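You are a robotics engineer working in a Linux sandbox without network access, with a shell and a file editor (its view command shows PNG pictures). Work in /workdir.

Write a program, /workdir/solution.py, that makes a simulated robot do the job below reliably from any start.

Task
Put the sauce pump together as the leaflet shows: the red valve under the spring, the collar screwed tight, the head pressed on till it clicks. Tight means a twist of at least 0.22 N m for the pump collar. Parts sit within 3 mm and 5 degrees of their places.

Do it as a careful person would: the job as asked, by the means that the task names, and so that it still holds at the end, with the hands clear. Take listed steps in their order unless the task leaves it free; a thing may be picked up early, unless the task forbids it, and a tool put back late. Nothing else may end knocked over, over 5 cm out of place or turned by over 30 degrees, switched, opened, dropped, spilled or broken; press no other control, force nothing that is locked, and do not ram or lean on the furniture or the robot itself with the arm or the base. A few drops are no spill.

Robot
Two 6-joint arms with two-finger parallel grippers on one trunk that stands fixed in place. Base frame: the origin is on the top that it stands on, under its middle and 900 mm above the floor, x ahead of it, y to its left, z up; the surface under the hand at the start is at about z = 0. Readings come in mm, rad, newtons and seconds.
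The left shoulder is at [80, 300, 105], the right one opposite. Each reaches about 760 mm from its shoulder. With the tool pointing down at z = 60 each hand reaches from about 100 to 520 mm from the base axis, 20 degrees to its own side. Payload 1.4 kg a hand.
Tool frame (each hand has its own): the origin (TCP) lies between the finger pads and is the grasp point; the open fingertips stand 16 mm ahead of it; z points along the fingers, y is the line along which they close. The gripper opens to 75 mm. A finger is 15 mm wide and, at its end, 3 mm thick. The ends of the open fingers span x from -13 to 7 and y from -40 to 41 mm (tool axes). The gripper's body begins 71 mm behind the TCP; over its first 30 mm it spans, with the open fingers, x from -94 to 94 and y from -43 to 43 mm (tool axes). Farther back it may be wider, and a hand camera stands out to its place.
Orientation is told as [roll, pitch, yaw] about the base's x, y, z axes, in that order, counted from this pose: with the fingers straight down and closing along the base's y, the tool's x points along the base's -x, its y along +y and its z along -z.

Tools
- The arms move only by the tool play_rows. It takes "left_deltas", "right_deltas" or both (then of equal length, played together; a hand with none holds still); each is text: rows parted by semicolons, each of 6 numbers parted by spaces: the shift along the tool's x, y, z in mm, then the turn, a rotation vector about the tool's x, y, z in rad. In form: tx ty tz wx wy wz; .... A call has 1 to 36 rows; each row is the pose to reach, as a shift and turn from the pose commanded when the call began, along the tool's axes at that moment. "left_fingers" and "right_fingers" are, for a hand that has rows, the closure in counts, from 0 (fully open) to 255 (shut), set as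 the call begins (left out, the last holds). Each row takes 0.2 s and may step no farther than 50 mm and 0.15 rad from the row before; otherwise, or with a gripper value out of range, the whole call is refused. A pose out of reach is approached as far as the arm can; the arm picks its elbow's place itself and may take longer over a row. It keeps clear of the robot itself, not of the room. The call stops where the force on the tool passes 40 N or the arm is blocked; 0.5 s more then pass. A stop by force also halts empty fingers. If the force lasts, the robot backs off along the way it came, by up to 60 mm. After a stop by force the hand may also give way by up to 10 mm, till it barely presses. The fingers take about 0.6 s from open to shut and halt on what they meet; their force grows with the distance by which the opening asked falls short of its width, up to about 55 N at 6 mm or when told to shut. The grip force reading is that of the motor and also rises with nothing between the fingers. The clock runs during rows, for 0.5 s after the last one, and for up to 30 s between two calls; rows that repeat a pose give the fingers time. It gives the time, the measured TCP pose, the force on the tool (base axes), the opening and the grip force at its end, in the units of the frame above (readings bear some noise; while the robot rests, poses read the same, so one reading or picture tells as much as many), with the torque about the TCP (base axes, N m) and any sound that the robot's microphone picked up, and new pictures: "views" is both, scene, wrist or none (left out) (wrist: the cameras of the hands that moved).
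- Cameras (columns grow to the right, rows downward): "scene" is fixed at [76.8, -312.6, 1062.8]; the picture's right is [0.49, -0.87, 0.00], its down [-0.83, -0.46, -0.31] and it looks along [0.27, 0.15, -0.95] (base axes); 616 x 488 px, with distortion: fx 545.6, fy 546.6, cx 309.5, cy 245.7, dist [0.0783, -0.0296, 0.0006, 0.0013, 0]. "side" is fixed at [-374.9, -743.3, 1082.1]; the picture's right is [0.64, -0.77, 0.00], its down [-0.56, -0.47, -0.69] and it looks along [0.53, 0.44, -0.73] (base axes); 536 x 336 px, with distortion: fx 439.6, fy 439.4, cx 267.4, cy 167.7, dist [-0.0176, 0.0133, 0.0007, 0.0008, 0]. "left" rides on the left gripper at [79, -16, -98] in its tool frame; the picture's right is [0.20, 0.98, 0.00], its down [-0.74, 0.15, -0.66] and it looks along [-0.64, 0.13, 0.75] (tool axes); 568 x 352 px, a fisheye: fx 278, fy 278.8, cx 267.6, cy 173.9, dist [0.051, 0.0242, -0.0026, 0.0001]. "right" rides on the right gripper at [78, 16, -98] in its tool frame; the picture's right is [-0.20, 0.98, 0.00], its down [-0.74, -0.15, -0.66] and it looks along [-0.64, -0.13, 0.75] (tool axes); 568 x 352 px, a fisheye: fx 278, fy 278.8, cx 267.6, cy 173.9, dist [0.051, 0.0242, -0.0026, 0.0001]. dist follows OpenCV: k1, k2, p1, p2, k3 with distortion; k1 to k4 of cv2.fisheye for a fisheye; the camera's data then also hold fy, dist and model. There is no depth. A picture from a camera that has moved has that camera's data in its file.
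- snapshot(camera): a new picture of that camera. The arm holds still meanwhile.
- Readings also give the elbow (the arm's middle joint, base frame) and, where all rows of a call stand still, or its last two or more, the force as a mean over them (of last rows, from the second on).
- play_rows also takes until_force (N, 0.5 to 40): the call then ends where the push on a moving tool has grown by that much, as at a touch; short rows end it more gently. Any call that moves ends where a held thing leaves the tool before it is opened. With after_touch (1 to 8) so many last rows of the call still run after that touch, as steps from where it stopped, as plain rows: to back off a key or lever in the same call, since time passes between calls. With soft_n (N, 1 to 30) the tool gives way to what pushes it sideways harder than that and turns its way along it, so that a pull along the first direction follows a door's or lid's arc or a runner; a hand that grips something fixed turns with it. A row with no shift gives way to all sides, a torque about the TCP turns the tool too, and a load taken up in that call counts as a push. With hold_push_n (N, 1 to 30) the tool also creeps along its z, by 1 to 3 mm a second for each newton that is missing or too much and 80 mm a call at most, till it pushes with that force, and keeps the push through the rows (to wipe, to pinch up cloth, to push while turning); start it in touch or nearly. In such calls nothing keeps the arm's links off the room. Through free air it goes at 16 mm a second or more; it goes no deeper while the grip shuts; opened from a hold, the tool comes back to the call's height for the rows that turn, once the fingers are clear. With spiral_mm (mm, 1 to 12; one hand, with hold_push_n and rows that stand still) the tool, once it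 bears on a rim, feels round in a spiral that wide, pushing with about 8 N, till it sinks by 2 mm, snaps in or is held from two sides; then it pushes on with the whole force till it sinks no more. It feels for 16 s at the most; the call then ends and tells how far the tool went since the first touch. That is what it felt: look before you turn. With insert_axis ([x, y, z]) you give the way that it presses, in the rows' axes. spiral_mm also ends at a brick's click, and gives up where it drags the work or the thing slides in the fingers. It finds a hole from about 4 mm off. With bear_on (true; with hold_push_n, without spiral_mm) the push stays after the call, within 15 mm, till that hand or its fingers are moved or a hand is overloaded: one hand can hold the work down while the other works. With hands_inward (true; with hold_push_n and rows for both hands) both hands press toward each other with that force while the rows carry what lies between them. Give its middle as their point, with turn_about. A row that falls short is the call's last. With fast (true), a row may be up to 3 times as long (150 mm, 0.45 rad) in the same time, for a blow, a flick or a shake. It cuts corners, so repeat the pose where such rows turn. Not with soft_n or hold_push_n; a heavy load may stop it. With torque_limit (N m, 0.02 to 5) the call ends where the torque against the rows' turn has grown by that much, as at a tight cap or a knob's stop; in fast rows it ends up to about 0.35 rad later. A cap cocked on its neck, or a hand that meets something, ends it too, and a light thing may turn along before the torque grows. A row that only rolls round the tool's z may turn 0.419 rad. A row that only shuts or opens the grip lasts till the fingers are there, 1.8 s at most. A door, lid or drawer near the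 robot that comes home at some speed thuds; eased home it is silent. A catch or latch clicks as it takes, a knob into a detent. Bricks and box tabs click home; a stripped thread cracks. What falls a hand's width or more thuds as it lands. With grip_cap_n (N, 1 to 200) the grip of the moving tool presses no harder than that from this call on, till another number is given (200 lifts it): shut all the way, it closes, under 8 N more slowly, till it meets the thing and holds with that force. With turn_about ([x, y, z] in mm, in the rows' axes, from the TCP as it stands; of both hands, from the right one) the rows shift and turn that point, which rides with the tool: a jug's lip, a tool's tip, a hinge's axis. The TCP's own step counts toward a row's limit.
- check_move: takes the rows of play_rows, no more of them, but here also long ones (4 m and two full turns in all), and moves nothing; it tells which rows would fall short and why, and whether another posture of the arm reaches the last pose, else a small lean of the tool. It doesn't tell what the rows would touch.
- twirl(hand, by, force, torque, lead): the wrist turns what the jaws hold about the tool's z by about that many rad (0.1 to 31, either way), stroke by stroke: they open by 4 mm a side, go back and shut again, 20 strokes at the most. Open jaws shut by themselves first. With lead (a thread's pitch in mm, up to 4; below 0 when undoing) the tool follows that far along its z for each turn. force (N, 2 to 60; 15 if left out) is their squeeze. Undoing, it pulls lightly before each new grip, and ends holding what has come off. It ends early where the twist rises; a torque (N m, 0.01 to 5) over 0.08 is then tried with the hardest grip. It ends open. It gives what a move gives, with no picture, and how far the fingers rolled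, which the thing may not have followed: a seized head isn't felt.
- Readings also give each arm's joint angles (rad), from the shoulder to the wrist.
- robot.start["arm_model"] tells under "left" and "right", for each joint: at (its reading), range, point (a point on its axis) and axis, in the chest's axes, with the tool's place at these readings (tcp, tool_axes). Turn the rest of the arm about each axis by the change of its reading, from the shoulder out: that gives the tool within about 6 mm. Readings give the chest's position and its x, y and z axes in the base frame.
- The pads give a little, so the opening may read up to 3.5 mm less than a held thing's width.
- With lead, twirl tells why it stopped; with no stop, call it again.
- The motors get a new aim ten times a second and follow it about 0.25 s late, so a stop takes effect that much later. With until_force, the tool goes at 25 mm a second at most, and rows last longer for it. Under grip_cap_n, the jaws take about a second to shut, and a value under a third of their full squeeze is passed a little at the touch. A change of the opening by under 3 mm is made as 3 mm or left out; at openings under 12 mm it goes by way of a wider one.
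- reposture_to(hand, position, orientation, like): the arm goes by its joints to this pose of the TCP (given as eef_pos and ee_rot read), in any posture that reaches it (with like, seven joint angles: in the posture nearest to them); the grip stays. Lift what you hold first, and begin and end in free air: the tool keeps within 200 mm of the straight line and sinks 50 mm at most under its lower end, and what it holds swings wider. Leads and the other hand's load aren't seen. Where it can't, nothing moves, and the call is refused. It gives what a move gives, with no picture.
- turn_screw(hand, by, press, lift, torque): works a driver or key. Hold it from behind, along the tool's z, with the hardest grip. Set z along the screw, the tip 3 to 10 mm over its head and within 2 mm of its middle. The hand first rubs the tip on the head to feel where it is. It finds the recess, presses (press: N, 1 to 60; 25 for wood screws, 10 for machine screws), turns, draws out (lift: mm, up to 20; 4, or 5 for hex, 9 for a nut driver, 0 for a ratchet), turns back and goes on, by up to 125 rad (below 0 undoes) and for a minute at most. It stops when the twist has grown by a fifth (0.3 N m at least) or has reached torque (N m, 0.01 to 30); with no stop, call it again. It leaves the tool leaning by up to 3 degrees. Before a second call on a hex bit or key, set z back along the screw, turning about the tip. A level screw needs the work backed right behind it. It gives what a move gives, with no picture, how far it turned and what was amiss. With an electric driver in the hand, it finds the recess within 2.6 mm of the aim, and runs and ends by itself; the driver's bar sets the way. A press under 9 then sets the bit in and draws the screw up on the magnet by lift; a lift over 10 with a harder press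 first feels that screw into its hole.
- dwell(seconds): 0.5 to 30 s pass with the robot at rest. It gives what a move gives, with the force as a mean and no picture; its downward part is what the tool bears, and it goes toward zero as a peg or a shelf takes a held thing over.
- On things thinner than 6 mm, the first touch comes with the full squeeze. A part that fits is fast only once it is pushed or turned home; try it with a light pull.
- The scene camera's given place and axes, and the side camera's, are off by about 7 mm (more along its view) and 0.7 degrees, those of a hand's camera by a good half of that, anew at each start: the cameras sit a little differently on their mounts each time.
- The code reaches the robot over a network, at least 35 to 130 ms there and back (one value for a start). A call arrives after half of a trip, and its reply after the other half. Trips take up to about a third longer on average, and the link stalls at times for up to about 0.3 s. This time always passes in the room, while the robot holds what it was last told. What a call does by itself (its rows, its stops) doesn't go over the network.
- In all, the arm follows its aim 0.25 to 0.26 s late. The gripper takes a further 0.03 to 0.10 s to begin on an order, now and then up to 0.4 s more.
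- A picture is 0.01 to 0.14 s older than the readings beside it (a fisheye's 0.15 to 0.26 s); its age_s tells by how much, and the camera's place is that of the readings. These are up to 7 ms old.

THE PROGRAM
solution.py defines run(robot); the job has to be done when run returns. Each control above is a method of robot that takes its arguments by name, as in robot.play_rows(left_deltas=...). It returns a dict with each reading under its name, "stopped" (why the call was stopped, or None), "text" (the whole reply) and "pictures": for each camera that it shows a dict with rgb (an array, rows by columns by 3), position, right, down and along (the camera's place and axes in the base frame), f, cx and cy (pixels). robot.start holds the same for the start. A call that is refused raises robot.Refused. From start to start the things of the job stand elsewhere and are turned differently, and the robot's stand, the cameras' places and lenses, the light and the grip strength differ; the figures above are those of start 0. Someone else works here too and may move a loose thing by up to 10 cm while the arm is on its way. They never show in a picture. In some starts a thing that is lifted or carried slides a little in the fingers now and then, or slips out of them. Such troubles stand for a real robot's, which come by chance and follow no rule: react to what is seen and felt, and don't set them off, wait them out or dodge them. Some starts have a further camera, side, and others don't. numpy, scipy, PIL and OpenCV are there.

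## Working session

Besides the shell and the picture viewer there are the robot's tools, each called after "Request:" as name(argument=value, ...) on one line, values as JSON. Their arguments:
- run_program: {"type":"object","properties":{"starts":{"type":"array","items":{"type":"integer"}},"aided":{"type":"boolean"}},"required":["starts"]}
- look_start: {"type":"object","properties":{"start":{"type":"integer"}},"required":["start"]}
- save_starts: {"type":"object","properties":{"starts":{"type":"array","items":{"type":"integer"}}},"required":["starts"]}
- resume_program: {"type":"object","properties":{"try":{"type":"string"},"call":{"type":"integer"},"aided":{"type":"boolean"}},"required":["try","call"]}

Start 0 reads:
time_s: 0.0
left_eef_pos: [399.4, 296.2, 130.5]
left_ee_rot: [-0.01, -0.007, 0.009]
left_ft_force: [-0.4, -0.3, -0.1]
left_torque: [-0.01, 0.02, 0.03]
left_opening: 75.0
left_grasp_force: 0.0
left_joint angles: [0.005, 0.433, 0.0, 1.272, 1.429, 1.56, 0.012]
left_elbow: [191.0, 298.8, 345.0]
right_eef_pos: [399.8, -296.8, 130.6]
right_ee_rot: [0.007, -0.009, -0.009]
right_ft_force: [-0.7, 0.1, -0.1]
right_torque: [0.01, 0.01, 0.0]
right_opening: 75.0
right_grasp_force: 0.0
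right_joint angles: [0.003, 0.435, 0.0, 1.271, 1.429, 1.564, 0.014]
right_elbow: [191.0, -299.0, 345.0]
chest position: [0.0, 0.0, 105.0]
chest axes: [[1.0, 0.0, 0.0], [0.0, 1.0, 0.0], [0.0, 0.0, 1.0]]
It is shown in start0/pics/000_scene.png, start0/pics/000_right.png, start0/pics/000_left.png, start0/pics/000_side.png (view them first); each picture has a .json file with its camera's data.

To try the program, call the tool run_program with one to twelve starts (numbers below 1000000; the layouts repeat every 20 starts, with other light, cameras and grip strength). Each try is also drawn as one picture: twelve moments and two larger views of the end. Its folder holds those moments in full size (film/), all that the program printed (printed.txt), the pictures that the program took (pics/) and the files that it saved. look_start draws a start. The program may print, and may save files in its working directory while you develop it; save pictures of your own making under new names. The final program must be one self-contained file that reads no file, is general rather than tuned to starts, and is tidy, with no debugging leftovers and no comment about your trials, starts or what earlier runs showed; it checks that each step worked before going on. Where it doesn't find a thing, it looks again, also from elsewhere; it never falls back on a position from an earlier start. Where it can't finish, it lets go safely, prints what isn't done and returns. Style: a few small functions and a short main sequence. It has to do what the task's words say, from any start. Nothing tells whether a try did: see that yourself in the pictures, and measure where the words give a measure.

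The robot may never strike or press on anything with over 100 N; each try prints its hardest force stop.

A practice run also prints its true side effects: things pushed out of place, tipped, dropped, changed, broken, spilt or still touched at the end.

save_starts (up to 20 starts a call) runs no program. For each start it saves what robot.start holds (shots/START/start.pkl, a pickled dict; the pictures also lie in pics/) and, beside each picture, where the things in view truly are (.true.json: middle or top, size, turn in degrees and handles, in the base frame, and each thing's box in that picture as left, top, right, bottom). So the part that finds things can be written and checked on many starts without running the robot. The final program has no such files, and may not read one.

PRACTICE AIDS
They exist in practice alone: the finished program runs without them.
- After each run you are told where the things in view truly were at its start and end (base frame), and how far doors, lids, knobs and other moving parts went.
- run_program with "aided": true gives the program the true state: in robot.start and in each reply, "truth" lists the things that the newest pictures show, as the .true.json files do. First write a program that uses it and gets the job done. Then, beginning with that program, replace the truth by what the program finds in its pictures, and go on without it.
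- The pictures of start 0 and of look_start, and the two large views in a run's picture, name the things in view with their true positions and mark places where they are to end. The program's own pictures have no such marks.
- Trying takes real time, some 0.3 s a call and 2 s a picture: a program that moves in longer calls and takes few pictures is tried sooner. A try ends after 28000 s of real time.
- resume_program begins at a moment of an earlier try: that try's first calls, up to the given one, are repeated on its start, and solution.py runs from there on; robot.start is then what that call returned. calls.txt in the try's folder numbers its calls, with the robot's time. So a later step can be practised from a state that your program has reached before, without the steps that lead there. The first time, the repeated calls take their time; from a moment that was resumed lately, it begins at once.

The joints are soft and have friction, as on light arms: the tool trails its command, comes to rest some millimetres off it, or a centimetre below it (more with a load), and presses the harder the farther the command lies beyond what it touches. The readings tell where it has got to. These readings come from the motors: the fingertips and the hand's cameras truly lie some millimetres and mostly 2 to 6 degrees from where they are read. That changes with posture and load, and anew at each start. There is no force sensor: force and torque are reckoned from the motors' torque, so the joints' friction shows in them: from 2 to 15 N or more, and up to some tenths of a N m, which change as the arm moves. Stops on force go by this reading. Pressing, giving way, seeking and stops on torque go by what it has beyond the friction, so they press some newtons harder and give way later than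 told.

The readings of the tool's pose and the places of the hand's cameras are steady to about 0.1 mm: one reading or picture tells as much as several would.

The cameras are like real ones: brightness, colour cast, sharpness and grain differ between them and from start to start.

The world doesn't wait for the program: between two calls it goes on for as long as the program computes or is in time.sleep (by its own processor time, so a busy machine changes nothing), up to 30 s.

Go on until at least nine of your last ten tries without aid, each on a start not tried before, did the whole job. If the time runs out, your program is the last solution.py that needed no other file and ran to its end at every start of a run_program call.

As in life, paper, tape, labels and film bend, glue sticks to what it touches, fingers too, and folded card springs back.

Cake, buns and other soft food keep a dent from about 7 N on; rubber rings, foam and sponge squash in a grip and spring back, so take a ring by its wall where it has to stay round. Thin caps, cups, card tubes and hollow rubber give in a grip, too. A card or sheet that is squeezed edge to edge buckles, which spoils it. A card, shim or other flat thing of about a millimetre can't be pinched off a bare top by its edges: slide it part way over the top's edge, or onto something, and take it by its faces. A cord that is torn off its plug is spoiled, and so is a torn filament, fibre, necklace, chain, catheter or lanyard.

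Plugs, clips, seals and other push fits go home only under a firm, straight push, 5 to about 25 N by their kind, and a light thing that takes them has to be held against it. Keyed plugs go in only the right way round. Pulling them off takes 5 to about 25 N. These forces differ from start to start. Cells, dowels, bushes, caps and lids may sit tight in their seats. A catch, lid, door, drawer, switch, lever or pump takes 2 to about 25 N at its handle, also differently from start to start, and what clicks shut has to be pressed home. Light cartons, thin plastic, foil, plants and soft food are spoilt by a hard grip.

```bash
cd /workdir; ls -laR . | head -50; cat start0/pics/*.json | head -150; nproc; python3 -V
```

```text
.:
total 16
drwxr-xr-x  4 agent agent 4096 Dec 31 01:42 .
drwxr-xr-x 22 root  root  4096 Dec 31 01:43 ..
drwxr-xr-x  2 agent agent 4096 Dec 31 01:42 pics
drwxr-xr-x  3 agent agent 4096 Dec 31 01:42 start0

./pics:
total 8
drwxr-xr-x 2 agent agent 4096 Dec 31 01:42 .
drwxr-xr-x 4 agent agent 4096 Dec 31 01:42 ..

./start0:
total 12
drwxr-xr-x 3 agent agent 4096 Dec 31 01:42 .
drwxr-xr-x 4 agent agent 4096 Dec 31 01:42 ..
drwxr-xr-x 2 agent agent 4096 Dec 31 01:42 pics

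./start0/pics:
total 1376
drwxr-xr-x 2 agent agent   4096 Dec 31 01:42 .
drwxr-xr-x 3 agent agent   4096 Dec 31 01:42 ..
-rw-r--r-- 1 agent agent    267 Jan  1  1970 000_left.json
-rw-r--r-- 1 agent agent 294328 Jan  1  1970 000_left.png
-rw-r--r-- 1 agent agent    271 Jan  1  1970 000_right.json
-rw-r--r-- 1 agent agent 314954 Jan  1  1970 000_right.png
-rw-r--r-- 1 agent agent    272 Jan  1  1970 000_scene.json
-rw-r--r-- 1 agent agent 458529 Jan  1  1970 000_scene.png
-rw-r--r-- 1 agent agent    276 Jan  1  1970 000_side.json
-rw-r--r-- 1 agent agent 312601 Jan  1  1970 000_side.png
{"position": [321.0, 280.2, 227.8], "right": [-0.21, 0.9776, -0.0124], "down": [0.733, 0.1658, 0.6598], "along": [0.647, 0.1294, -0.7514], "f": 278.0, "cx": 267.6, "cy": 173.9, "fy": 278.8, "dist": [0.051, 0.0242, -0.0026, 0.0001], "model": "fisheye", "age_s": 0.214}{"position": [319.7, -281.0, 227.8], "right": [0.2122, 0.9772, 0.0073], "down": [0.7316, -0.1639, 0.6618], "along": [0.6479, -0.135, -0.7496], "f": 278.0, "cx": 267.6, "cy": 173.9, "fy": 278.8, "dist": [0.051, 0.0242, -0.0026, 0.0001], "model": "fisheye", "age_s": 0.221}{"position": [76.8, -312.6, 1062.8], "right": [0.4878, -0.873, 0.0], "down": [-0.831, -0.4643, -0.3065], "along": [0.2676, 0.1495, -0.9519], "f": 545.6, "cx": 309.5, "cy": 245.7, "fy": 546.6, "dist": [0.0783, -0.0296, 0.0006, 0.0013, 0], "model": "radial", "age_s": 0.089}{"position": [-374.9, -743.3, 1082.1], "right": [0.6434, -0.7655, 0.0], "down": [-0.5561, -0.4674, -0.6872], "along": [0.5261, 0.4421, -0.7265], "f": 439.6, "cx": 267.4, "cy": 167.7, "fy": 439.4, "dist": [-0.0176, 0.0133, 0.0007, 0.0008, 0], "model": "radial", "age_s": 0.085}2
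Python 3.13.15
```

View /workdir/start0/pics/000_scene.png

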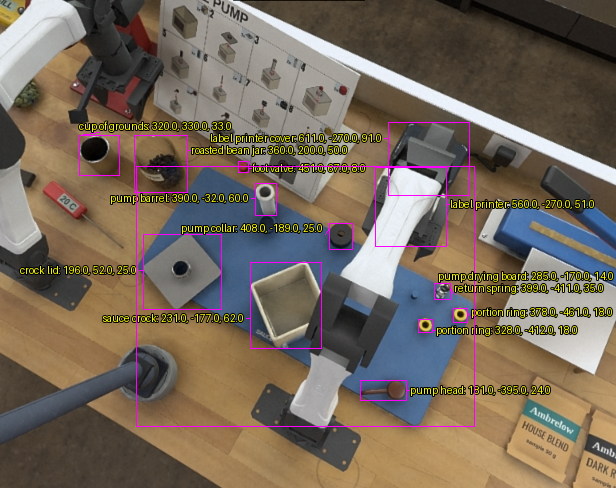

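View /workdir/start0/pics/000_right.png

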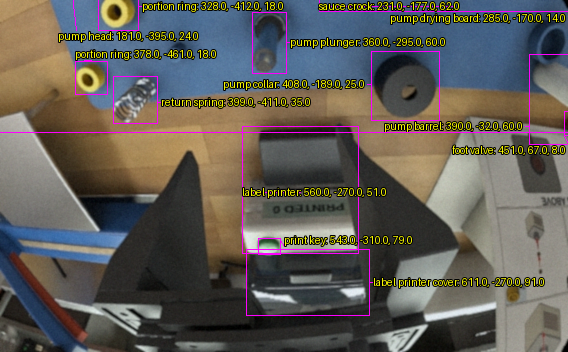

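View /workdir/start0/pics/000_left.png

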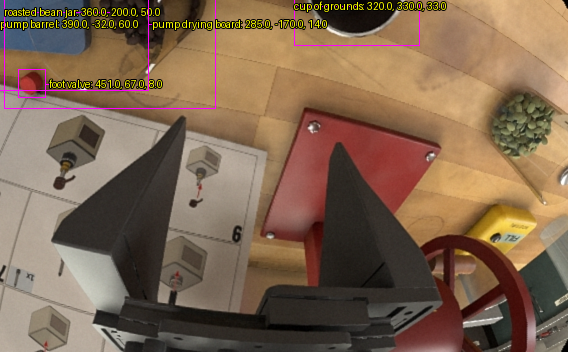

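View /workdir/start0/pics/000_side.png

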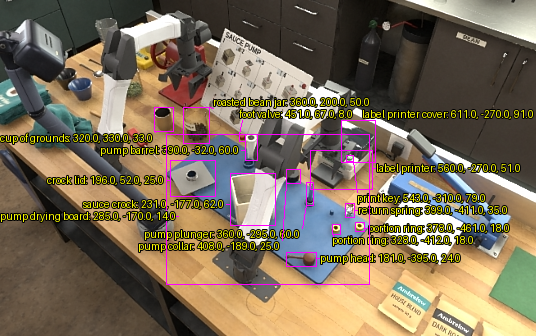

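Request:
save_starts(starts=[0,1,2,3,4,5,6,7,8,9,10,11,12,13,14,15,16,17,18,19])

```text
shots/0: start.pkl, pics/000_scene.true.json, pics/000_right.true.json, pics/000_left.true.json, pics/000_side.true.json
shots/1: start.pkl, pics/000_scene.true.json, pics/000_right.true.json, pics/000_left.true.json, pics/000_side.true.json
shots/2: start.pkl, pics/000_scene.true.json, pics/000_right.true.json, pics/000_left.true.json, pics/000_side.true.json
shots/3: start.pkl, pics/000_scene.true.json, pics/000_right.true.json, pics/000_left.true.json, pics/000_side.true.json
shots/4: start.pkl, pics/000_scene.true.json, pics/000_right.true.json, pics/000_left.true.json, pics/000_side.true.json
shots/5: start.pkl, pics/000_scene.true.json, pics/000_right.true.json, pics/000_left.true.json, pics/000_side.true.json
shots/6: start.pkl, pics/000_scene.true.json, pics/000_right.true.json, pics/000_left.true.json, pics/000_side.true.json
shots/7: start.pkl, pics/000_scene.true.json, pics/000_right.true.json, pics/000_left.true.json, pics/000_side.true.json
shots/8: start.pkl, pics/000_scene.true.json, pics/000_right.true.json, pics/000_left.true.json, pics/000_side.true.json
shots/9: start.pkl, pics/000_scene.true.json, pics/000_right.true.json, pics/000_left.true.json, pics/000_side.true.json
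shots/10: start.pkl, pics/000_scene.true.json, pics/000_right.true.json, pics/000_left.true.json, pics/000_side.true.json
shots/11: start.pkl, pics/000_scene.true.json, pics/000_right.true.json, pics/000_left.true.json, pics/000_side.true.json
shots/12: start.pkl, pics/000_scene.true.json, pics/000_right.true.json, pics/000_left.true.json, pics/000_side.true.json
shots/13: start.pkl, pics/000_scene.true.json, pics/000_right.true.json, pics/000_left.true.json, pics/000_side.true.json
shots/14: start.pkl, pics/000_scene.true.json, pics/000_right.true.json, pics/000_left.true.json, pics/000_side.true.json
shots/15: start.pkl, pics/000_scene.true.json, pics/000_right.true.json, pics/000_left.true.json, pics/000_side.true.json
shots/16: start.pkl, pics/000_scene.true.json, pics/000_right.true.json, pics/000_left.true.json, pics/000_side.true.json
shots/17: start.pkl, pics/000_scene.true.json, pics/000_right.true.json, pics/000_left.true.json, pics/000_side.true.json
shots/18: start.pkl, pics/000_scene.true.json, pics/000_right.true.json, pics/000_left.true.json, pics/000_side.true.json
shots/19: start.pkl, pics/000_scene.true.json, pics/000_right.true.json, pics/000_left.true.json, pics/000_side.true.json
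```

```bash
cd /workdir; ls shots/0 shots/0/pics; python3 -c "
import json,pickle
print(json.dumps(json.load(open('shots/0/pics/000_scene.true.json'))))
print(json.dumps(json.load(open('shots/0/pics/000_right.true.json'))))
s=pickle.load(open('shots/0/start.pkl','rb'))
for k,v in s.items():
    if k!='pictures': print(k,':',v)
print({k:{a:(b if a!='rgb' else b.shape) for a,b in v.items()} for k,v in s['pictures'].items()})
"; python3 -c "import cv2,scipy,numpy;print(cv2.__version__,scipy.__version__,numpy.__version__)"; pip list 2>/dev/null; free -g
```

```text
shots/0:
pics
start.pkl

shots/0/pics:
000_left.json
000_left.png
000_left.true.json
000_right.json
000_right.png
000_right.true.json
000_scene.json
000_scene.png
000_scene.true.json
000_side.json
000_side.png
000_side.true.json
{"time_s": 0.0, "things": [{"name": "sauce crock", "centre": [231.0, -177.0, 62.0], "size": [112.0, 112.0, 100.0], "yaw": 142.0, "tilt": 0, "foot_top_z": [12.0, 112.0], "box": [250, 262, 321, 348]}, {"name": "crock lid", "centre": [196.0, 52.0, 25.0], "size": [114.0, 114.0, 26.0], "yaw": -110.0, "tilt": 0, "foot_top_z": [12.0, 38.0], "box": [143, 234, 221, 309]}, {"name": "pump barrel", "centre": [390.0, -32.0, 60.0], "size": [35.0, 35.0, 96.0], "yaw": -131.0, "tilt": 0, "foot_top_z": [12.0, 108.0], "box": [255, 183, 276, 215]}, {"name": "foot valve", "centre": [451.0, 67.0, 8.0], "size": [21.0, 21.0, 16.0], "yaw": -56.0, "tilt": 180, "foot_top_z": [0.0, 16.0], "box": [238, 161, 248, 172]}, {"name": "return spring", "centre": [399.0, -411.0, 35.0], "size": [20.0, 20.0, 46.0], "yaw": 125.0, "tilt": 0, "foot_top_z": [12.0, 58.0], "box": [434, 283, 450, 299]}, {"name": "pump plunger", "centre": [360.0, -295.0, 60.0], "size": [21.0, 21.0, 95.0], "yaw": -90.0, "tilt": 0, "foot_top_z": [12.0,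 107.0]}, {"name": "portion ring", "centre": [378.0, -461.0, 18.0], "size": [24.0, 24.0, 12.0], "yaw": -32.0, "tilt": 0, "foot_top_z": [12.0, 24.0], "box": [453, 308, 467, 322]}, {"name": "portion ring", "centre": [328.0, -412.0, 18.0], "size": [24.0, 24.0, 12.0], "yaw": -130.0, "tilt": 0, "foot_top_z": [12.0, 24.0], "box": [418, 319, 432, 332]}, {"name": "pump collar", "centre": [408.0, -189.0, 25.0], "size": [46.0, 46.0, 26.0], "yaw": 128.0, "tilt": 0, "foot_top_z": [12.0, 38.0], "box": [329, 223, 352, 249]}, {"name": "pump head", "centre": [181.0, -395.0, 24.0], "size": [34.0, 82.0, 24.0], "yaw": -146.0, "tilt": 0, "foot_top_z": [12.0, 37.0], "box": [360, 380, 406, 400]}, {"name": "cup of grounds", "centre": [320.0, 330.0, 33.0], "size": [60.0, 57.0, 65.0], "yaw": -90.0, "tilt": 0, "foot_top_z": [0.0, 65.0], "box": [79, 135, 119, 175]}, {"name": "roasted bean jar", "centre": [360.0, 200.0, 50.0], "size": [80.0, 80.0, 100.0], "yaw": -90.0, "tilt": 0, "foot_top_z": [0.0, 100.0], "box": [134, 135, 187, 192]}, {"name": "print key", "centre": [543.0, -310.0, 79.0], "handles": [[543.0, -310.0, 82.0]], "moves": "slides", "axis": [0.0, 0.0, -1.0], "now": -0.0, "shut_open": [0.0, 3.0]}, {"name": "label printer", "centre": [560.0, -270.0, 51.0], "size": [130.0, 200.0, 101.0], "yaw": -90.0, "tilt": 0, "foot_top_z": [0.0, 101.0], "box": [375, 167, 446, 246]}, {"name": "pump drying board", "centre": [285.0, -170.0, 14.0], "size": [620.0, 260.0, 28.0], "yaw": -90.0, "tilt": 0, "foot_top_z": [0.0, 28.0], "box": [136, 166, 474, 426]}, {"name": "label printer cover", "centre": [611.0, -270.0, 91.0], "handles": [[557.0, -270.0, 104.0]], "moves": "turns", "axis": [0.0, 1.0, 0.0], "pivot": [660.0, -270.0, 52.0], "now": -0.0, "shut_open": [0.0, 95.0], "box": [388, 122, 469, 195]}]}
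{"time_s": 0.0, "things": [{"name": "sauce crock", "centre": [231.0, -177.0, 62.0], "size": [112.0, 112.0, 100.0], "yaw": 142.0, "tilt": 0, "foot_top_z": [12.0, 112.0], "box": [319, -172, 592, 11]}, {"name": "crock lid", "centre": [196.0, 52.0, 25.0], "size": [114.0, 114.0, 26.0], "yaw": -110.0, "tilt": 0, "foot_top_z": [12.0, 38.0]}, {"name": "pump barrel", "centre": [390.0, -32.0, 60.0], "size": [35.0, 35.0, 96.0], "yaw": -131.0, "tilt": 0, "foot_top_z": [12.0, 108.0], "box": [529, 54, 614, 144]}, {"name": "foot valve", "centre": [451.0, 67.0, 8.0], "size": [21.0, 21.0, 16.0], "yaw": -56.0, "tilt": 180, "foot_top_z": [0.0, 16.0], "box": [564, 111, 585, 135]}, {"name": "return spring", "centre": [399.0, -411.0, 35.0], "size": [20.0, 20.0, 46.0], "yaw": 125.0, "tilt": 0, "foot_top_z": [12.0, 58.0], "box": [113, 76, 157, 123]}, {"name": "pump plunger", "centre": [360.0, -295.0, 60.0], "size": [21.0, 21.0, 95.0], "yaw": -90.0, "tilt": 0, "foot_top_z": [12.0, 107.0], "box": [252, 12, 286, 73]}, {"name": "portion ring", "centre": [378.0, -461.0, 18.0], "size": [24.0, 24.0, 12.0], "yaw": -32.0, "tilt": 0, "foot_top_z": [12.0, 24.0], "box": [75, 61, 107, 94]}, {"name": "portion ring", "centre": [328.0, -412.0, 18.0], "size": [24.0, 24.0, 12.0], "yaw": -130.0, "tilt": 0, "foot_top_z": [12.0, 24.0], "box": [98, -9, 138, 30]}, {"name": "pump collar", "centre": [408.0, -189.0, 25.0], "size": [46.0, 46.0, 26.0], "yaw": 128.0, "tilt": 0, "foot_top_z": [12.0, 38.0], "box": [371, 51, 439, 120]}, {"name": "pump head", "centre": [181.0, -395.0, 24.0], "size": [34.0, 82.0, 24.0], "yaw": -146.0, "tilt": 0, "foot_top_z": [12.0, 37.0], "box": [58, -149, 95, -128]}, {"name": "cup of grounds", "centre": [320.0, 330.0, 33.0], "size": [60.0, 57.0, 65.0], "yaw": -90.0, "tilt": 0, "foot_top_z": [0.0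, 65.0]}, {"name": "roasted bean jar", "centre": [360.0, 200.0, 50.0], "size": [80.0, 80.0, 100.0], "yaw": -90.0, "tilt": 0, "foot_top_z": [0.0, 100.0]}, {"name": "print key", "centre": [543.0, -310.0, 79.0], "handles": [[543.0, -310.0, 82.0]], "moves": "slides", "axis": [0.0, 0.0, -1.0], "now": -0.0, "shut_open": [0.0, 3.0], "box": [258, 238, 280, 254]}, {"name": "label printer", "centre": [560.0, -270.0, 51.0], "size": [130.0, 200.0, 101.0], "yaw": -90.0, "tilt": 0, "foot_top_z": [0.0, 101.0], "box": [242, 126, 358, 253]}, {"name": "pump drying board", "centre": [285.0, -170.0, 14.0], "size": [620.0, 260.0, 28.0], "yaw": -90.0, "tilt": 0, "foot_top_z": [0.0, 28.0], "box": [-56, -118, 613, 132]}, {"name": "label printer cover", "centre": [611.0, -270.0, 91.0], "handles": [[557.0, -270.0, 104.0]], "moves": "turns", "axis": [0.0, 1.0, 0.0], "pivot": [660.0, -270.0, 52.0], "now": -0.0, "shut_open": [0.0, 95.0], "box": [246, 249, 369, 315]}]}
stopped : None
text : time_s: 0.0
left_eef_pos: [399.4, 296.2, 130.5]
left_ee_rot: [-0.01, -0.007, 0.009]
left_ft_force: [-0.4, -0.3, -0.1]
left_torque: [-0.01, 0.02, 0.03]
left_opening: 75.0
left_grasp_force: 0.0
left_joint angles: [0.005, 0.433, 0.0, 1.272, 1.429, 1.56, 0.012]
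left_elbow: [191.0, 298.8, 345.0]
right_eef_pos: [399.8, -296.8, 130.6]
right_ee_rot: [0.007, -0.009, -0.009]
right_ft_force: [-0.7, 0.1, -0.1]
right_torque: [0.01, 0.01, 0.0]
right_opening: 75.0
right_grasp_force: 0.0
right_joint angles: [0.003, 0.435, 0.0, 1.271, 1.429, 1.564, 0.014]
right_elbow: [191.0, -299.0, 345.0]
chest position: [0.0, 0.0, 105.0]
chest axes: [[1.0, 0.0, 0.0], [0.0, 1.0, 0.0], [0.0, 0.0, 1.0]]
time_s : 0.0
left_eef_pos : [399.4, 296.2, 130.5]
left_ee_rot : [-0.01, -0.007, 0.009]
left_ft_force : [-0.4, -0.3, -0.1]
left_torque : [-0.01, 0.02, 0.03]
left_opening : 75.0
left_grasp_force : 0.0
left_joint angles : [0.005, 0.433, 0.0, 1.272, 1.429, 1.56, 0.012]
left_elbow : [191.0, 298.8, 345.0]
right_eef_pos : [399.8, -296.8, 130.6]
right_ee_rot : [0.007, -0.009, -0.009]
right_ft_force : [-0.7, 0.1, -0.1]
right_torque : [0.01, 0.01, 0.0]
right_opening : 75.0
right_grasp_force : 0.0
right_joint angles : [0.003, 0.435, 0.0, 1.271, 1.429, 1.564, 0.014]
right_elbow : [191.0, -299.0, 345.0]
chest position : [0.0, 0.0, 105.0]
chest axes : [[1.0, 0.0, 0.0], [0.0, 1.0, 0.0], [0.0, 0.0, 1.0]]
arm_model : {'left': {'at': [0.00489, 0.43371, 0.0, 1.27235, 1.42873, 1.56032, 0.01274], 'range': [[-2.58309, 3.01942], [-1.53589, 2.05949], [0.0, 0.0], [0.03491, 3.05433], [-1.53589, 1.53589], [0.03491, 3.10669], [-2.05949, 2.05949]], 'point': [[60.0, 300.0, -40.9], [80.0, 299.9, 0.0], [80.0, 299.9, 0.0], [190.9, 299.3, 239.6], [441.8, 298.1, 266.0], [481.8, 298.0, 192.3], [442.5, 297.8, 156.7]], 'axis': [[0.0, 0.0, -1.0], [0.0048, 1.0, 0.0], [0.0, 0.0, 0.0], [0.0048, 1.0, 0.0], [0.0048, 1.0, 0.0], [1.0, -0.0048, 0.0068], [-0.0068, 0.0105, 0.9999]], 'slides': [False, False, False, False, False, False, False], 'tcp': [399.4, 296.1, 25.4], 'tool_axes': [[-0.9999, -0.0079, -0.0067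], [-0.0078, 0.9999, -0.0106], [0.0068, -0.0105, -0.9999]]}, 'right': {'at': [0.00419, 0.43424, 0.0, 1.2706, 1.42873, 1.56434, 0.01326], 'range': [[-2.58309, 3.01942], [-1.53589, 2.05949], [0.0, 0.0], [0.03491, 3.05433], [-1.53589, 1.53589], [0.03491, 3.10669], [-2.05949, 2.05949]], 'point': [[60.0, -300.0, -40.9], [80.0, -299.9, 0.0], [80.0, -299.9, 0.0], [191.1, -299.4, 239.5], [441.9, -298.4, 266.2], [482.0, -298.2, 192.6], [442.8, -298.2, 157.0]], 'axis': [[0.0, 0.0, 1.0], [-0.0042, 1.0, 0.0], [0.0, 0.0, 0.0], [-0.0042, 1.0, 0.0], [-0.0042, 1.0, 0.0], [-1.0, -0.0042, -0.0081], [0.0081, 0.0066, -0.9999]], 'slides': [False, False, False, False, False, False, False], 'tcp': [399.8, -296.9, 25.6], 'tool_axes': [[-0.9999, 0.0091, -0.008], [0.0091, 0.9999, 0.0066], [0.0081, 0.0066, -0.9999]]}}
{'scene': {'position': array([  76.8, -312.6, 1062.8]), 'right': array([ 0.4878, -0.873 ,  0.    ]), 'down': array([-0.831 , -0.4643, -0.3065]), 'along': array([ 0.2676,  0.1495, -0.9519]), 'f': 545.6, 'cx': 309.5, 'cy': 245.7, 'fy': 546.6, 'dist': array([ 0.0783, -0.0296,  0.0006,  0.0013,  0.    ]), 'model': 'radial', 'age_s': 0.089, 'rgb': (488, 616, 3)}, 'right': {'position': array([ 319.7, -281. ,  227.8]), 'right': array([0.2122, 0.9772, 0.0073]), 'down': array([ 0.7316, -0.1639,  0.6618]), 'along': array([ 0.6479, -0.135 , -0.7496]), 'f': 278.0, 'cx': 267.6, 'cy': 173.9, 'fy': 278.8, 'dist': array([ 0.051 ,  0.0242, -0.0026,  0.0001]), 'model': 'fisheye', 'age_s': 0.221, 'rgb': (352, 568, 3)}, 'left': {'position': array([321. , 280.2, 227.8]), 'right': array([-0.21  ,  0.9776, -0.0124]), 'down': array([0.733 , 0.1658, 0.6598]), 'along': array([ 0.647 ,  0.1294, -0.7514]), 'f': 278.0, 'cx': 267.6, 'cy': 173.9, 'fy': 278.8, 'dist': array([ 0.051 ,  0.0242, -0.0026,  0.0001]), 'model':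 'fisheye', 'age_s': 0.214, 'rgb': (352, 568, 3)}, 'side': {'position': array([-374.9, -743.3, 1082.1]), 'right': array([ 0.6434, -0.7655,  0.    ]), 'down': array([-0.5561, -0.4674, -0.6872]), 'along': array([ 0.5261,  0.4421, -0.7265]), 'f': 439.6, 'cx': 267.4, 'cy': 167.7, 'fy': 439.4, 'dist': array([-0.0176,  0.0133,  0.0007,  0.0008,  0.    ]), 'model': 'radial', 'age_s': 0.085, 'rgb': (336, 536, 3)}}
4.12.0 1.16.1 2.3.5
               total        used        free      shared  buff/cache   available
Mem:               3           0           3           0           0           3
Swap:              0           0           0
```

```bash
cd /workdir; cat > tbl.py <<'E'
import json,pickle,sys
for s in range(20):
    th={}
    for c in ['scene']:
        T=json.load(open(f'shots/{s}/pics/000_{c}.true.json'))['things']
    st=pickle.load(open(f'shots/{s}/start.pkl','rb'))
    print('---',s,list(st['pictures']),st['pictures']['scene']['position'],st['pictures']['scene']['rgb'].shape,st['pictures']['scene']['f'],st['left_eef_pos'],st['right_eef_pos'],st['chest position'])
    for t in T:
        print('   ',t['name'],t['centre'],t.get('size'),t.get('yaw'),t.get('tilt'),t.get('foot_top_z'), '' if 'box' in t else 'HID')
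E
python3 tbl.py > tbl.txt; head -120 tbl.txt
```

```text
--- 0 ['scene', 'right', 'left', 'side'] [  76.8 -312.6 1062.8] (488, 616, 3) 545.6 [399.4, 296.2, 130.5] [399.8, -296.8, 130.6] [0.0, 0.0, 105.0]
    sauce crock [231.0, -177.0, 62.0] [112.0, 112.0, 100.0] 142.0 0 [12.0, 112.0] 
    crock lid [196.0, 52.0, 25.0] [114.0, 114.0, 26.0] -110.0 0 [12.0, 38.0] 
    pump barrel [390.0, -32.0, 60.0] [35.0, 35.0, 96.0] -131.0 0 [12.0, 108.0] 
    foot valve [451.0, 67.0, 8.0] [21.0, 21.0, 16.0] -56.0 180 [0.0, 16.0] 
    return spring [399.0, -411.0, 35.0] [20.0, 20.0, 46.0] 125.0 0 [12.0, 58.0] 
    pump plunger [360.0, -295.0, 60.0] [21.0, 21.0, 95.0] -90.0 0 [12.0, 107.0] HID
    portion ring [378.0, -461.0, 18.0] [24.0, 24.0, 12.0] -32.0 0 [12.0, 24.0] 
    portion ring [328.0, -412.0, 18.0] [24.0, 24.0, 12.0] -130.0 0 [12.0, 24.0] 
    pump collar [408.0, -189.0, 25.0] [46.0, 46.0, 26.0] 128.0 0 [12.0, 38.0] 
    pump head [181.0, -395.0, 24.0] [34.0, 82.0, 24.0] -146.0 0 [12.0, 37.0] 
    cup of grounds [320.0, 330.0, 33.0] [60.0, 57.0, 65.0] -90.0 0 [0.0, 65.0] 
    roasted bean jar [360.0, 200.0, 50.0] [80.0, 80.0, 100.0] -90.0 0 [0.0, 100.0] 
    print key [543.0, -310.0, 79.0] None None None None HID
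    label printer [560.0, -270.0, 51.0] [130.0, 200.0, 101.0] -90.0 0 [0.0, 101.0] 
    pump drying board [285.0, -170.0, 14.0] [620.0, 260.0, 28.0] -90.0 0 [0.0, 28.0] 
    label printer cover [611.0, -270.0, 91.0] None None None None 
--- 1 ['scene', 'right', 'left', 'side'] [ -99.7 -277.7 1400.9] (488, 616, 3) 645.1 [397.1, 296.6, 131.5] [399.5, -297.1, 130.8] [0.1, -0.0, 104.9]
    sauce crock [310.0, -70.0, 62.0] [112.0, 112.0, 100.0] -90.0 0 [12.0, 112.0] 
    crock lid [277.0, 113.0, 25.0] [114.0, 114.0, 26.0] -86.0 0 [12.0, 38.0] 
    pump barrel [453.0, 190.0, 60.0] [35.0, 35.0, 96.0] 104.0 0 [12.0, 108.0] 
    foot valve [323.0, 203.0, 20.0] [21.0, 21.0, 16.0] 2.0 0 [12.0, 28.0] 
    return spring [409.0, -47.0, 35.0] [20.0, 20.0, 46.0] 174.0 0 [12.0, 58.0] 
    pump plunger [410.0, -195.0, 60.0] [21.0, 21.0, 95.0] -90.0 0 [12.0, 107.0] 
    portion ring [213.0, -163.0, 18.0] [24.0, 24.0, 12.0] 48.0 0 [12.0, 24.0] 
    portion ring [327.0, -393.0, 12.0] [24.0, 24.0, 12.0] -178.0 90 [-5.0, 29.0] 
    pump collar [295.0, -227.0, 25.0] [46.0, 46.0, 26.0] 14.0 0 [12.0, 38.0] 
    pump head [445.0, -368.0, 24.0] [34.0, 82.0, 24.0] 44.0 0 [12.0, 37.0] 
    roasted bean jar [410.0, 300.0, 50.0] [80.0, 80.0, 100.0] -90.0 0 [0.0, 100.0] 
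    cup of grounds [370.0, 430.0, 33.0] [60.0, 57.0, 65.0] -90.0 0 [0.0, 65.0] 
    print key [593.0, -210.0, 79.0] None None None None 
    probe thermometer [249.0, 393.0, 9.0] [215.0, 32.0, 18.0] -100.0 0 [0.0, 18.0] 
    sauce pump leaflet [603.0, 157.0, 133.0] [420.0, 193.0, 265.0] -87.0 0 [0.0, 265.0] 
    pump drying board [335.0, -70.0, 14.0] [620.0, 260.0, 28.0] -90.0 0 [0.0, 28.0] 
--- 2 ['scene', 'right', 'left', 'side'] [  56.8  -50.8 1087.2] (488, 616, 3) 628.8 [399.5, 297.0, 130.3] [399.5, -296.7, 130.9] [-0.1, 0.0, 104.8]
    sauce crock [236.0, 4.0, 62.0] [112.0, 112.0, 100.0] -17.0 0 [12.0, 112.0] 
    crock lid [217.0, 285.0, 25.0] [114.0, 114.0, 26.0] -119.0 0 [12.0, 38.0] 
    pump barrel [343.0, 290.0, 60.0] [35.0, 35.0, 96.0] 28.0 0 [12.0, 108.0] 
    foot valve [413.0, 249.0, 20.0] [21.0, 21.0, 16.0] 77.0 0 [12.0, 28.0] 
    return spring [433.0, -102.0, 35.0] [20.0, 20.0, 46.0] -26.0 0 [12.0, 58.0] 
    pump plunger [387.0, -110.0, 60.0] [21.0, 21.0, 95.0] -90.0 0 [12.0, 107.0] 
    portion ring [344.0, -66.0, 18.0] [24.0, 24.0, 12.0] 148.0 0 [12.0, 24.0] 
    portion ring [456.0, 117.0, 12.0] [24.0, 24.0, 12.0] -89.0 90 [-5.0, 29.0] 
    pump collar [223.0, -131.0, 25.0] [46.0, 46.0, 26.0] 99.0 0 [12.0, 38.0] 
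    pump head [415.0, -4.0, 24.0] [34.0, 82.0, 24.0] -142.0 0 [12.0, 37.0] 
    roasted bean jar [410.0, 400.0, 50.0] [80.0, 80.0, 100.0] -90.0 0 [0.0, 100.0] 
    sauce pump leaflet [605.0, 282.0, 133.0] [420.0, 193.0, 265.0] -87.0 0 [0.0, 265.0] 
    sample pouch [320.0, -480.0, 6.0] None None None None 
    cup of grounds [370.0, 530.0, 33.0] [60.0, 57.0, 65.0] -90.0 0 [0.0, 65.0] 
    sealer jaw [640.0, -401.0, 160.0] None None None None 
    print key [593.0, -110.0, 79.0] None None None None 
--- 3 ['scene', 'right', 'left', 'side'] [ 121.3   88.  1083.9] (488, 616, 3) 499.5 [399.3, 296.5, 122.5] [399.5, -297.1, 130.7] [0.1, 0.1, 105.0]
    sauce crock [343.0, -122.0, 62.0] [112.0, 112.0, 100.0] -19.0 0 [12.0, 112.0] 
    crock lid [272.0, 42.0, 25.0] [114.0, 114.0, 26.0] -8.0 0 [12.0, 38.0] 
    pump barrel [311.0, 169.0, 60.0] [35.0, 35.0, 96.0] 29.0 0 [12.0, 108.0] 
    foot valve [432.0, 126.0, 20.0] [21.0, 21.0, 16.0] -26.0 0 [12.0, 28.0] 
    return spring [490.0, -329.0, 9.0] [20.0, 20.0, 46.0] -91.0 90 [-4.0, 22.0] 
    pump plunger [410.0, -245.0, 60.0] [21.0, 21.0, 95.0] -90.0 0 [12.0, 107.0] 
    portion ring [214.0, -335.0, 18.0] [24.0, 24.0, 12.0] -76.0 0 [12.0, 24.0] 
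    portion ring [436.0, -412.0, 18.0] [24.0, 24.0, 12.0] 86.0 0 [12.0, 24.0] 
    pump collar [210.0, -222.0, 25.0] [46.0, 46.0, 26.0] -177.0 0 [12.0, 38.0] 
    pump head [300.0, -365.0, 24.0] [34.0, 82.0, 24.0] -92.0 0 [12.0, 37.0] 
    roasted bean jar [410.0, 250.0, 50.0] [80.0, 80.0, 100.0] -90.0 0 [0.0, 100.0] 
    cup of grounds [370.0, 380.0, 33.0] [60.0, 57.0, 65.0] -90.0 0 [0.0, 65.0] 
    print key [593.0, -260.0, 79.0] None None None None 
    probe thermometer [249.0, 343.0, 9.0] [215.0, 32.0, 18.0] -100.0 0 [0.0, 18.0] 
    pump drying board [335.0, -120.0, 14.0] [620.0, 260.0, 28.0] -90.0 0 [0.0, 28.0] 
    label printer [610.0, -220.0, 51.0] [130.0, 200.0, 101.0] -90.0 0 [0.0, 101.0] 
--- 4 ['scene', 'right', 'left', 'side'] [ 211.8  152.4 1099.3] (488, 616, 3) 474.4 [399.4, 296.4, 121.2] [399.7, -296.9, 130.7] [-0.0, 0.1, 104.9]
    sauce crock [274.0, -208.0, 62.0] [112.0, 112.0, 100.0] -117.0 0 [12.0, 112.0] 
    crock lid [236.0, 59.0, 25.0] [114.0, 114.0, 26.0] 16.0 0 [12.0, 38.0] 
    pump barrel [499.0, 118.0, 33.0] [35.0, 35.0, 96.0] -104.0 63 [-11.0, 76.0] 
    foot valve [345.0, -25.0, 20.0] [21.0, 21.0, 16.0] 112.0 0 [12.0, 28.0] 
    return spring [432.0, -296.0, 35.0] [20.0, 20.0, 46.0] 152.0 0 [12.0, 58.0] 
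    pump plunger [405.0, -256.0, 60.0] [21.0, 21.0, 95.0] -89.0 0 [12.0, 107.0] 
    portion ring [394.0, -433.0, 18.0] [24.0, 24.0, 12.0] 128.0 0 [12.0, 24.0] 
    portion ring [418.0, -217.0, 18.0] [24.0, 24.0, 12.0] -79.0 0 [12.0, 24.0] 
    pump collar [424.0, -71.0, 25.0] [46.0, 46.0, 26.0] 60.0 0 [12.0, 38.0] 
    pump head [283.0, -368.0, 24.0] [34.0, 82.0, 24.0] -173.0 0 [12.0, 37.0] 
    roasted bean jar [410.0, 250.0, 50.0] [80.0, 80.0, 100.0] -90.0 0 [0.0, 100.0] 
    cup of grounds [370.0, 380.0, 33.0] [60.0, 57.0, 65.0] -90.0 0 [0.0, 65.0] 
    print key [593.0, -260.0, 79.0] None None None None 
    probe thermometer [249.0, 343.0, 9.0] [215.0, 32.0, 18.0] -100.0 0 [0.0, 18.0] 
    pump drying board [328.0, -132.0, 14.0] [620.0, 260.0, 28.0] -89.0 0 [0.0, 28.0] 
    label printer [610.0, -220.0, 51.0] [130.0, 200.0, 101.0] -90.0 0 [0.0, 101.0] 
--- 5 ['scene', 'right', 'left', 'side'] [  60.   110.8 1053.9] (488, 616, 3) 522.7 [389.3, 219.4, 130.6] [157.1, -536.6, 130.8] [-0.0, -0.0, 104.9]
    sauce crock [351.0, -259.0, 62.0] [112.0, 112.0, 100.0] 98.0 0 [12.0, 112.0] 
    crock lid [260.0, -6.0, 25.0] [114.0, 114.0, 26.0] 177.0 0 [12.0, 38.0] 
    pump barrel [421.0, 13.0, 60.0] [35.0, 35.0, 96.0] 70.0 0 [12.0, 108.0] 
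    foot valve [404.0, -157.0, 20.0] [21.0, 21.0, 16.0] 112.0 0 [12.0, 28.0] 
    return spring [387.0, -417.0, 35.0] [20.0, 20.0, 46.0] 109.0 0 [12.0, 58.0] 
    pump plunger [406.0, -350.0, 60.0] [21.0, 21.0, 95.0] -92.0 0 [12.0, 107.0] 
    portion ring [202.0, -389.0, 18.0] [24.0, 24.0, 12.0] -78.0 0 [12.0, 24.0] 
    portion ring [407.0, -522.0, 18.0] [24.0, 24.0, 12.0] 159.0 0 [12.0, 24.0] 
    pump collar [229.0, -332.0, 25.0] [46.0, 46.0, 26.0] -103.0 0 [12.0, 38.0] 
    pump head [469.0, -348.0, 22.0] [34.0, 82.0, 24.0] -24.0 27 [-3.0, 47.0] 
    roasted bean jar [410.0, 150.0, 50.0] [80.0, 80.0, 100.0] -90.0 0 [0.0, 100.0] 
    cup of grounds [370.0, 280.0, 33.0] [60.0, 57.0, 65.0] -90.0 0 [0.0, 65.0] 
    probe thermometer [249.0, 243.0, 9.0] [215.0, 32.0, 18.0] -100.0 0 [0.0, 18.0] 
    sample pouch [320.0, -730.0, 6.0] None None None None 
    grinder crank [570.0, 451.0, 159.0] None None None None HID
    bench brush [250.0, 470.0, 7.0] [170.0, 32.0, 14.0] -82.0 0 [0.0, 14.0] HID
--- 6 ['scene', 'right', 'left', 'side'] [   5.8   78.8 1035.5] (488, 616, 3) 566.3 [398.9, 296.9, 130.3] [399.4, -296.7, 130.8] [0.0, -0.1, 105.1]
    sauce crock [395.0, -165.0, 62.0] [112.0, 112.0, 100.0] 13.0 0 [12.0, 112.0] 
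    crock lid [288.0, -9.0, 25.0] [114.0, 114.0, 26.0] 91.0 0 [12.0, 38.0] 
    pump barrel [386.0, -1.0, 60.0] [35.0, 35.0, 96.0] -67.0 0 [12.0, 108.0] 
    foot valve [451.0, -43.0, 20.0] [21.0, 21.0, 16.0] 90.0 0 [12.0, 28.0] 
    return spring [243.0, -307.0, 35.0] [20.0, 20.0, 46.0] 166.0 0 [12.0, 58.0] 
    pump plunger [410.0, -295.0, 60.0] [21.0, 21.0, 95.0] -90.0 0 [12.0, 107.0] 
    portion ring [457.0, -352.0, 18.0] [24.0, 24.0, 12.0] -88.0 0 [12.0, 24.0] 
    portion ring [235.0, -369.0, 18.0] [24.0, 24.0, 12.0] 18.0 0 [12.0, 24.0] 
    pump collar [300.0, -355.0, 25.0] [46.0, 46.0, 26.0] 33.0 0 [12.0, 38.0] 
    pump head [305.0, -457.0, 24.0] [34.0, 82.0, 24.0] 10.0 0 [12.0, 37.0] HID
    cup of grounds [370.0, 330.0, 33.0] [60.0, 57.0, 65.0] -90.0 0 [0.0, 65.0] 
    roasted bean jar [410.0, 200.0, 50.0] [80.0, 80.0, 100.0] -90.0 0 [0.0, 100.0] 
    pump drying board [335.0, -170.0, 14.0] [620.0, 260.0, 28.0] -90.0 0 [0.0, 28.0] 
    probe thermometer [249.0, 293.0, 9.0] [215.0, 32.0, 18.0] -100.0 0 [0.0, 18.0] 
    print key [593.0, -310.0, 79.0] None None None None 
    label printer [610.0, -270.0, 51.0] [130.0, 200.0, 101.0] -90.0 0 [0.0, 101.0] 
--- 7 ['scene', 'right', 'left', 'side'] [  49.7  235.3 1029. ] (488, 616, 3) 645.1 [399.2, 296.2, 119.7] [399.0, -296.2, 131.8] [-0.1, 0.0, 105.1]
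```

```bash
cd /workdir; cat > mont.py <<'E'
import cv2,numpy as np,sys
def mont(ims,cols,size=None):
    if size is None: size=(max(i.shape[1] for i in ims),max(i.shape[0] for i in ims))
    rows=(len(ims)+cols-1)//cols
    out=np.zeros((rows*size[1],cols*size[0],3),np.uint8)
    for k,i in enumerate(ims):
        s=min(size[0]/i.shape[1],size[1]/i.shape[0])
        if abs(s-1)>1e-3: i=cv2.resize(i,None,fx=s,fy=s,interpolation=cv2.INTER_CUBIC if s>1 else cv2.INTER_AREA)
        i=i[:size[1],:size[0]]
        r,c=divmod(k,cols); out[r*size[1]:r*size[1]+i.shape[0],c*size[0]:c*size[0]+i.shape[1]]=i
    return out
E
mkdir -p v; python3 -c "
from mont import *
import pickle
S=[pickle.load(open(f'shots/{s}/start.pkl','rb')) for s in range(20)]
for k in range(4):
    cv2.imwrite(f'v/sc{k}.png',mont([S[s]['pictures']['scene']['rgb'][:,:,::-1].copy() for s in range(k*6,min(20,k*6+6))],3))
im=S[0]['pictures']['scene']['rgb'][:,:,::-1]
cv2.imwrite('v/l0.png',cv2.resize(im[0:220,140:380],None,fx=5,fy=5,interpolation=cv2.INTER_CUBIC))
"
```

```text
(no output)
```

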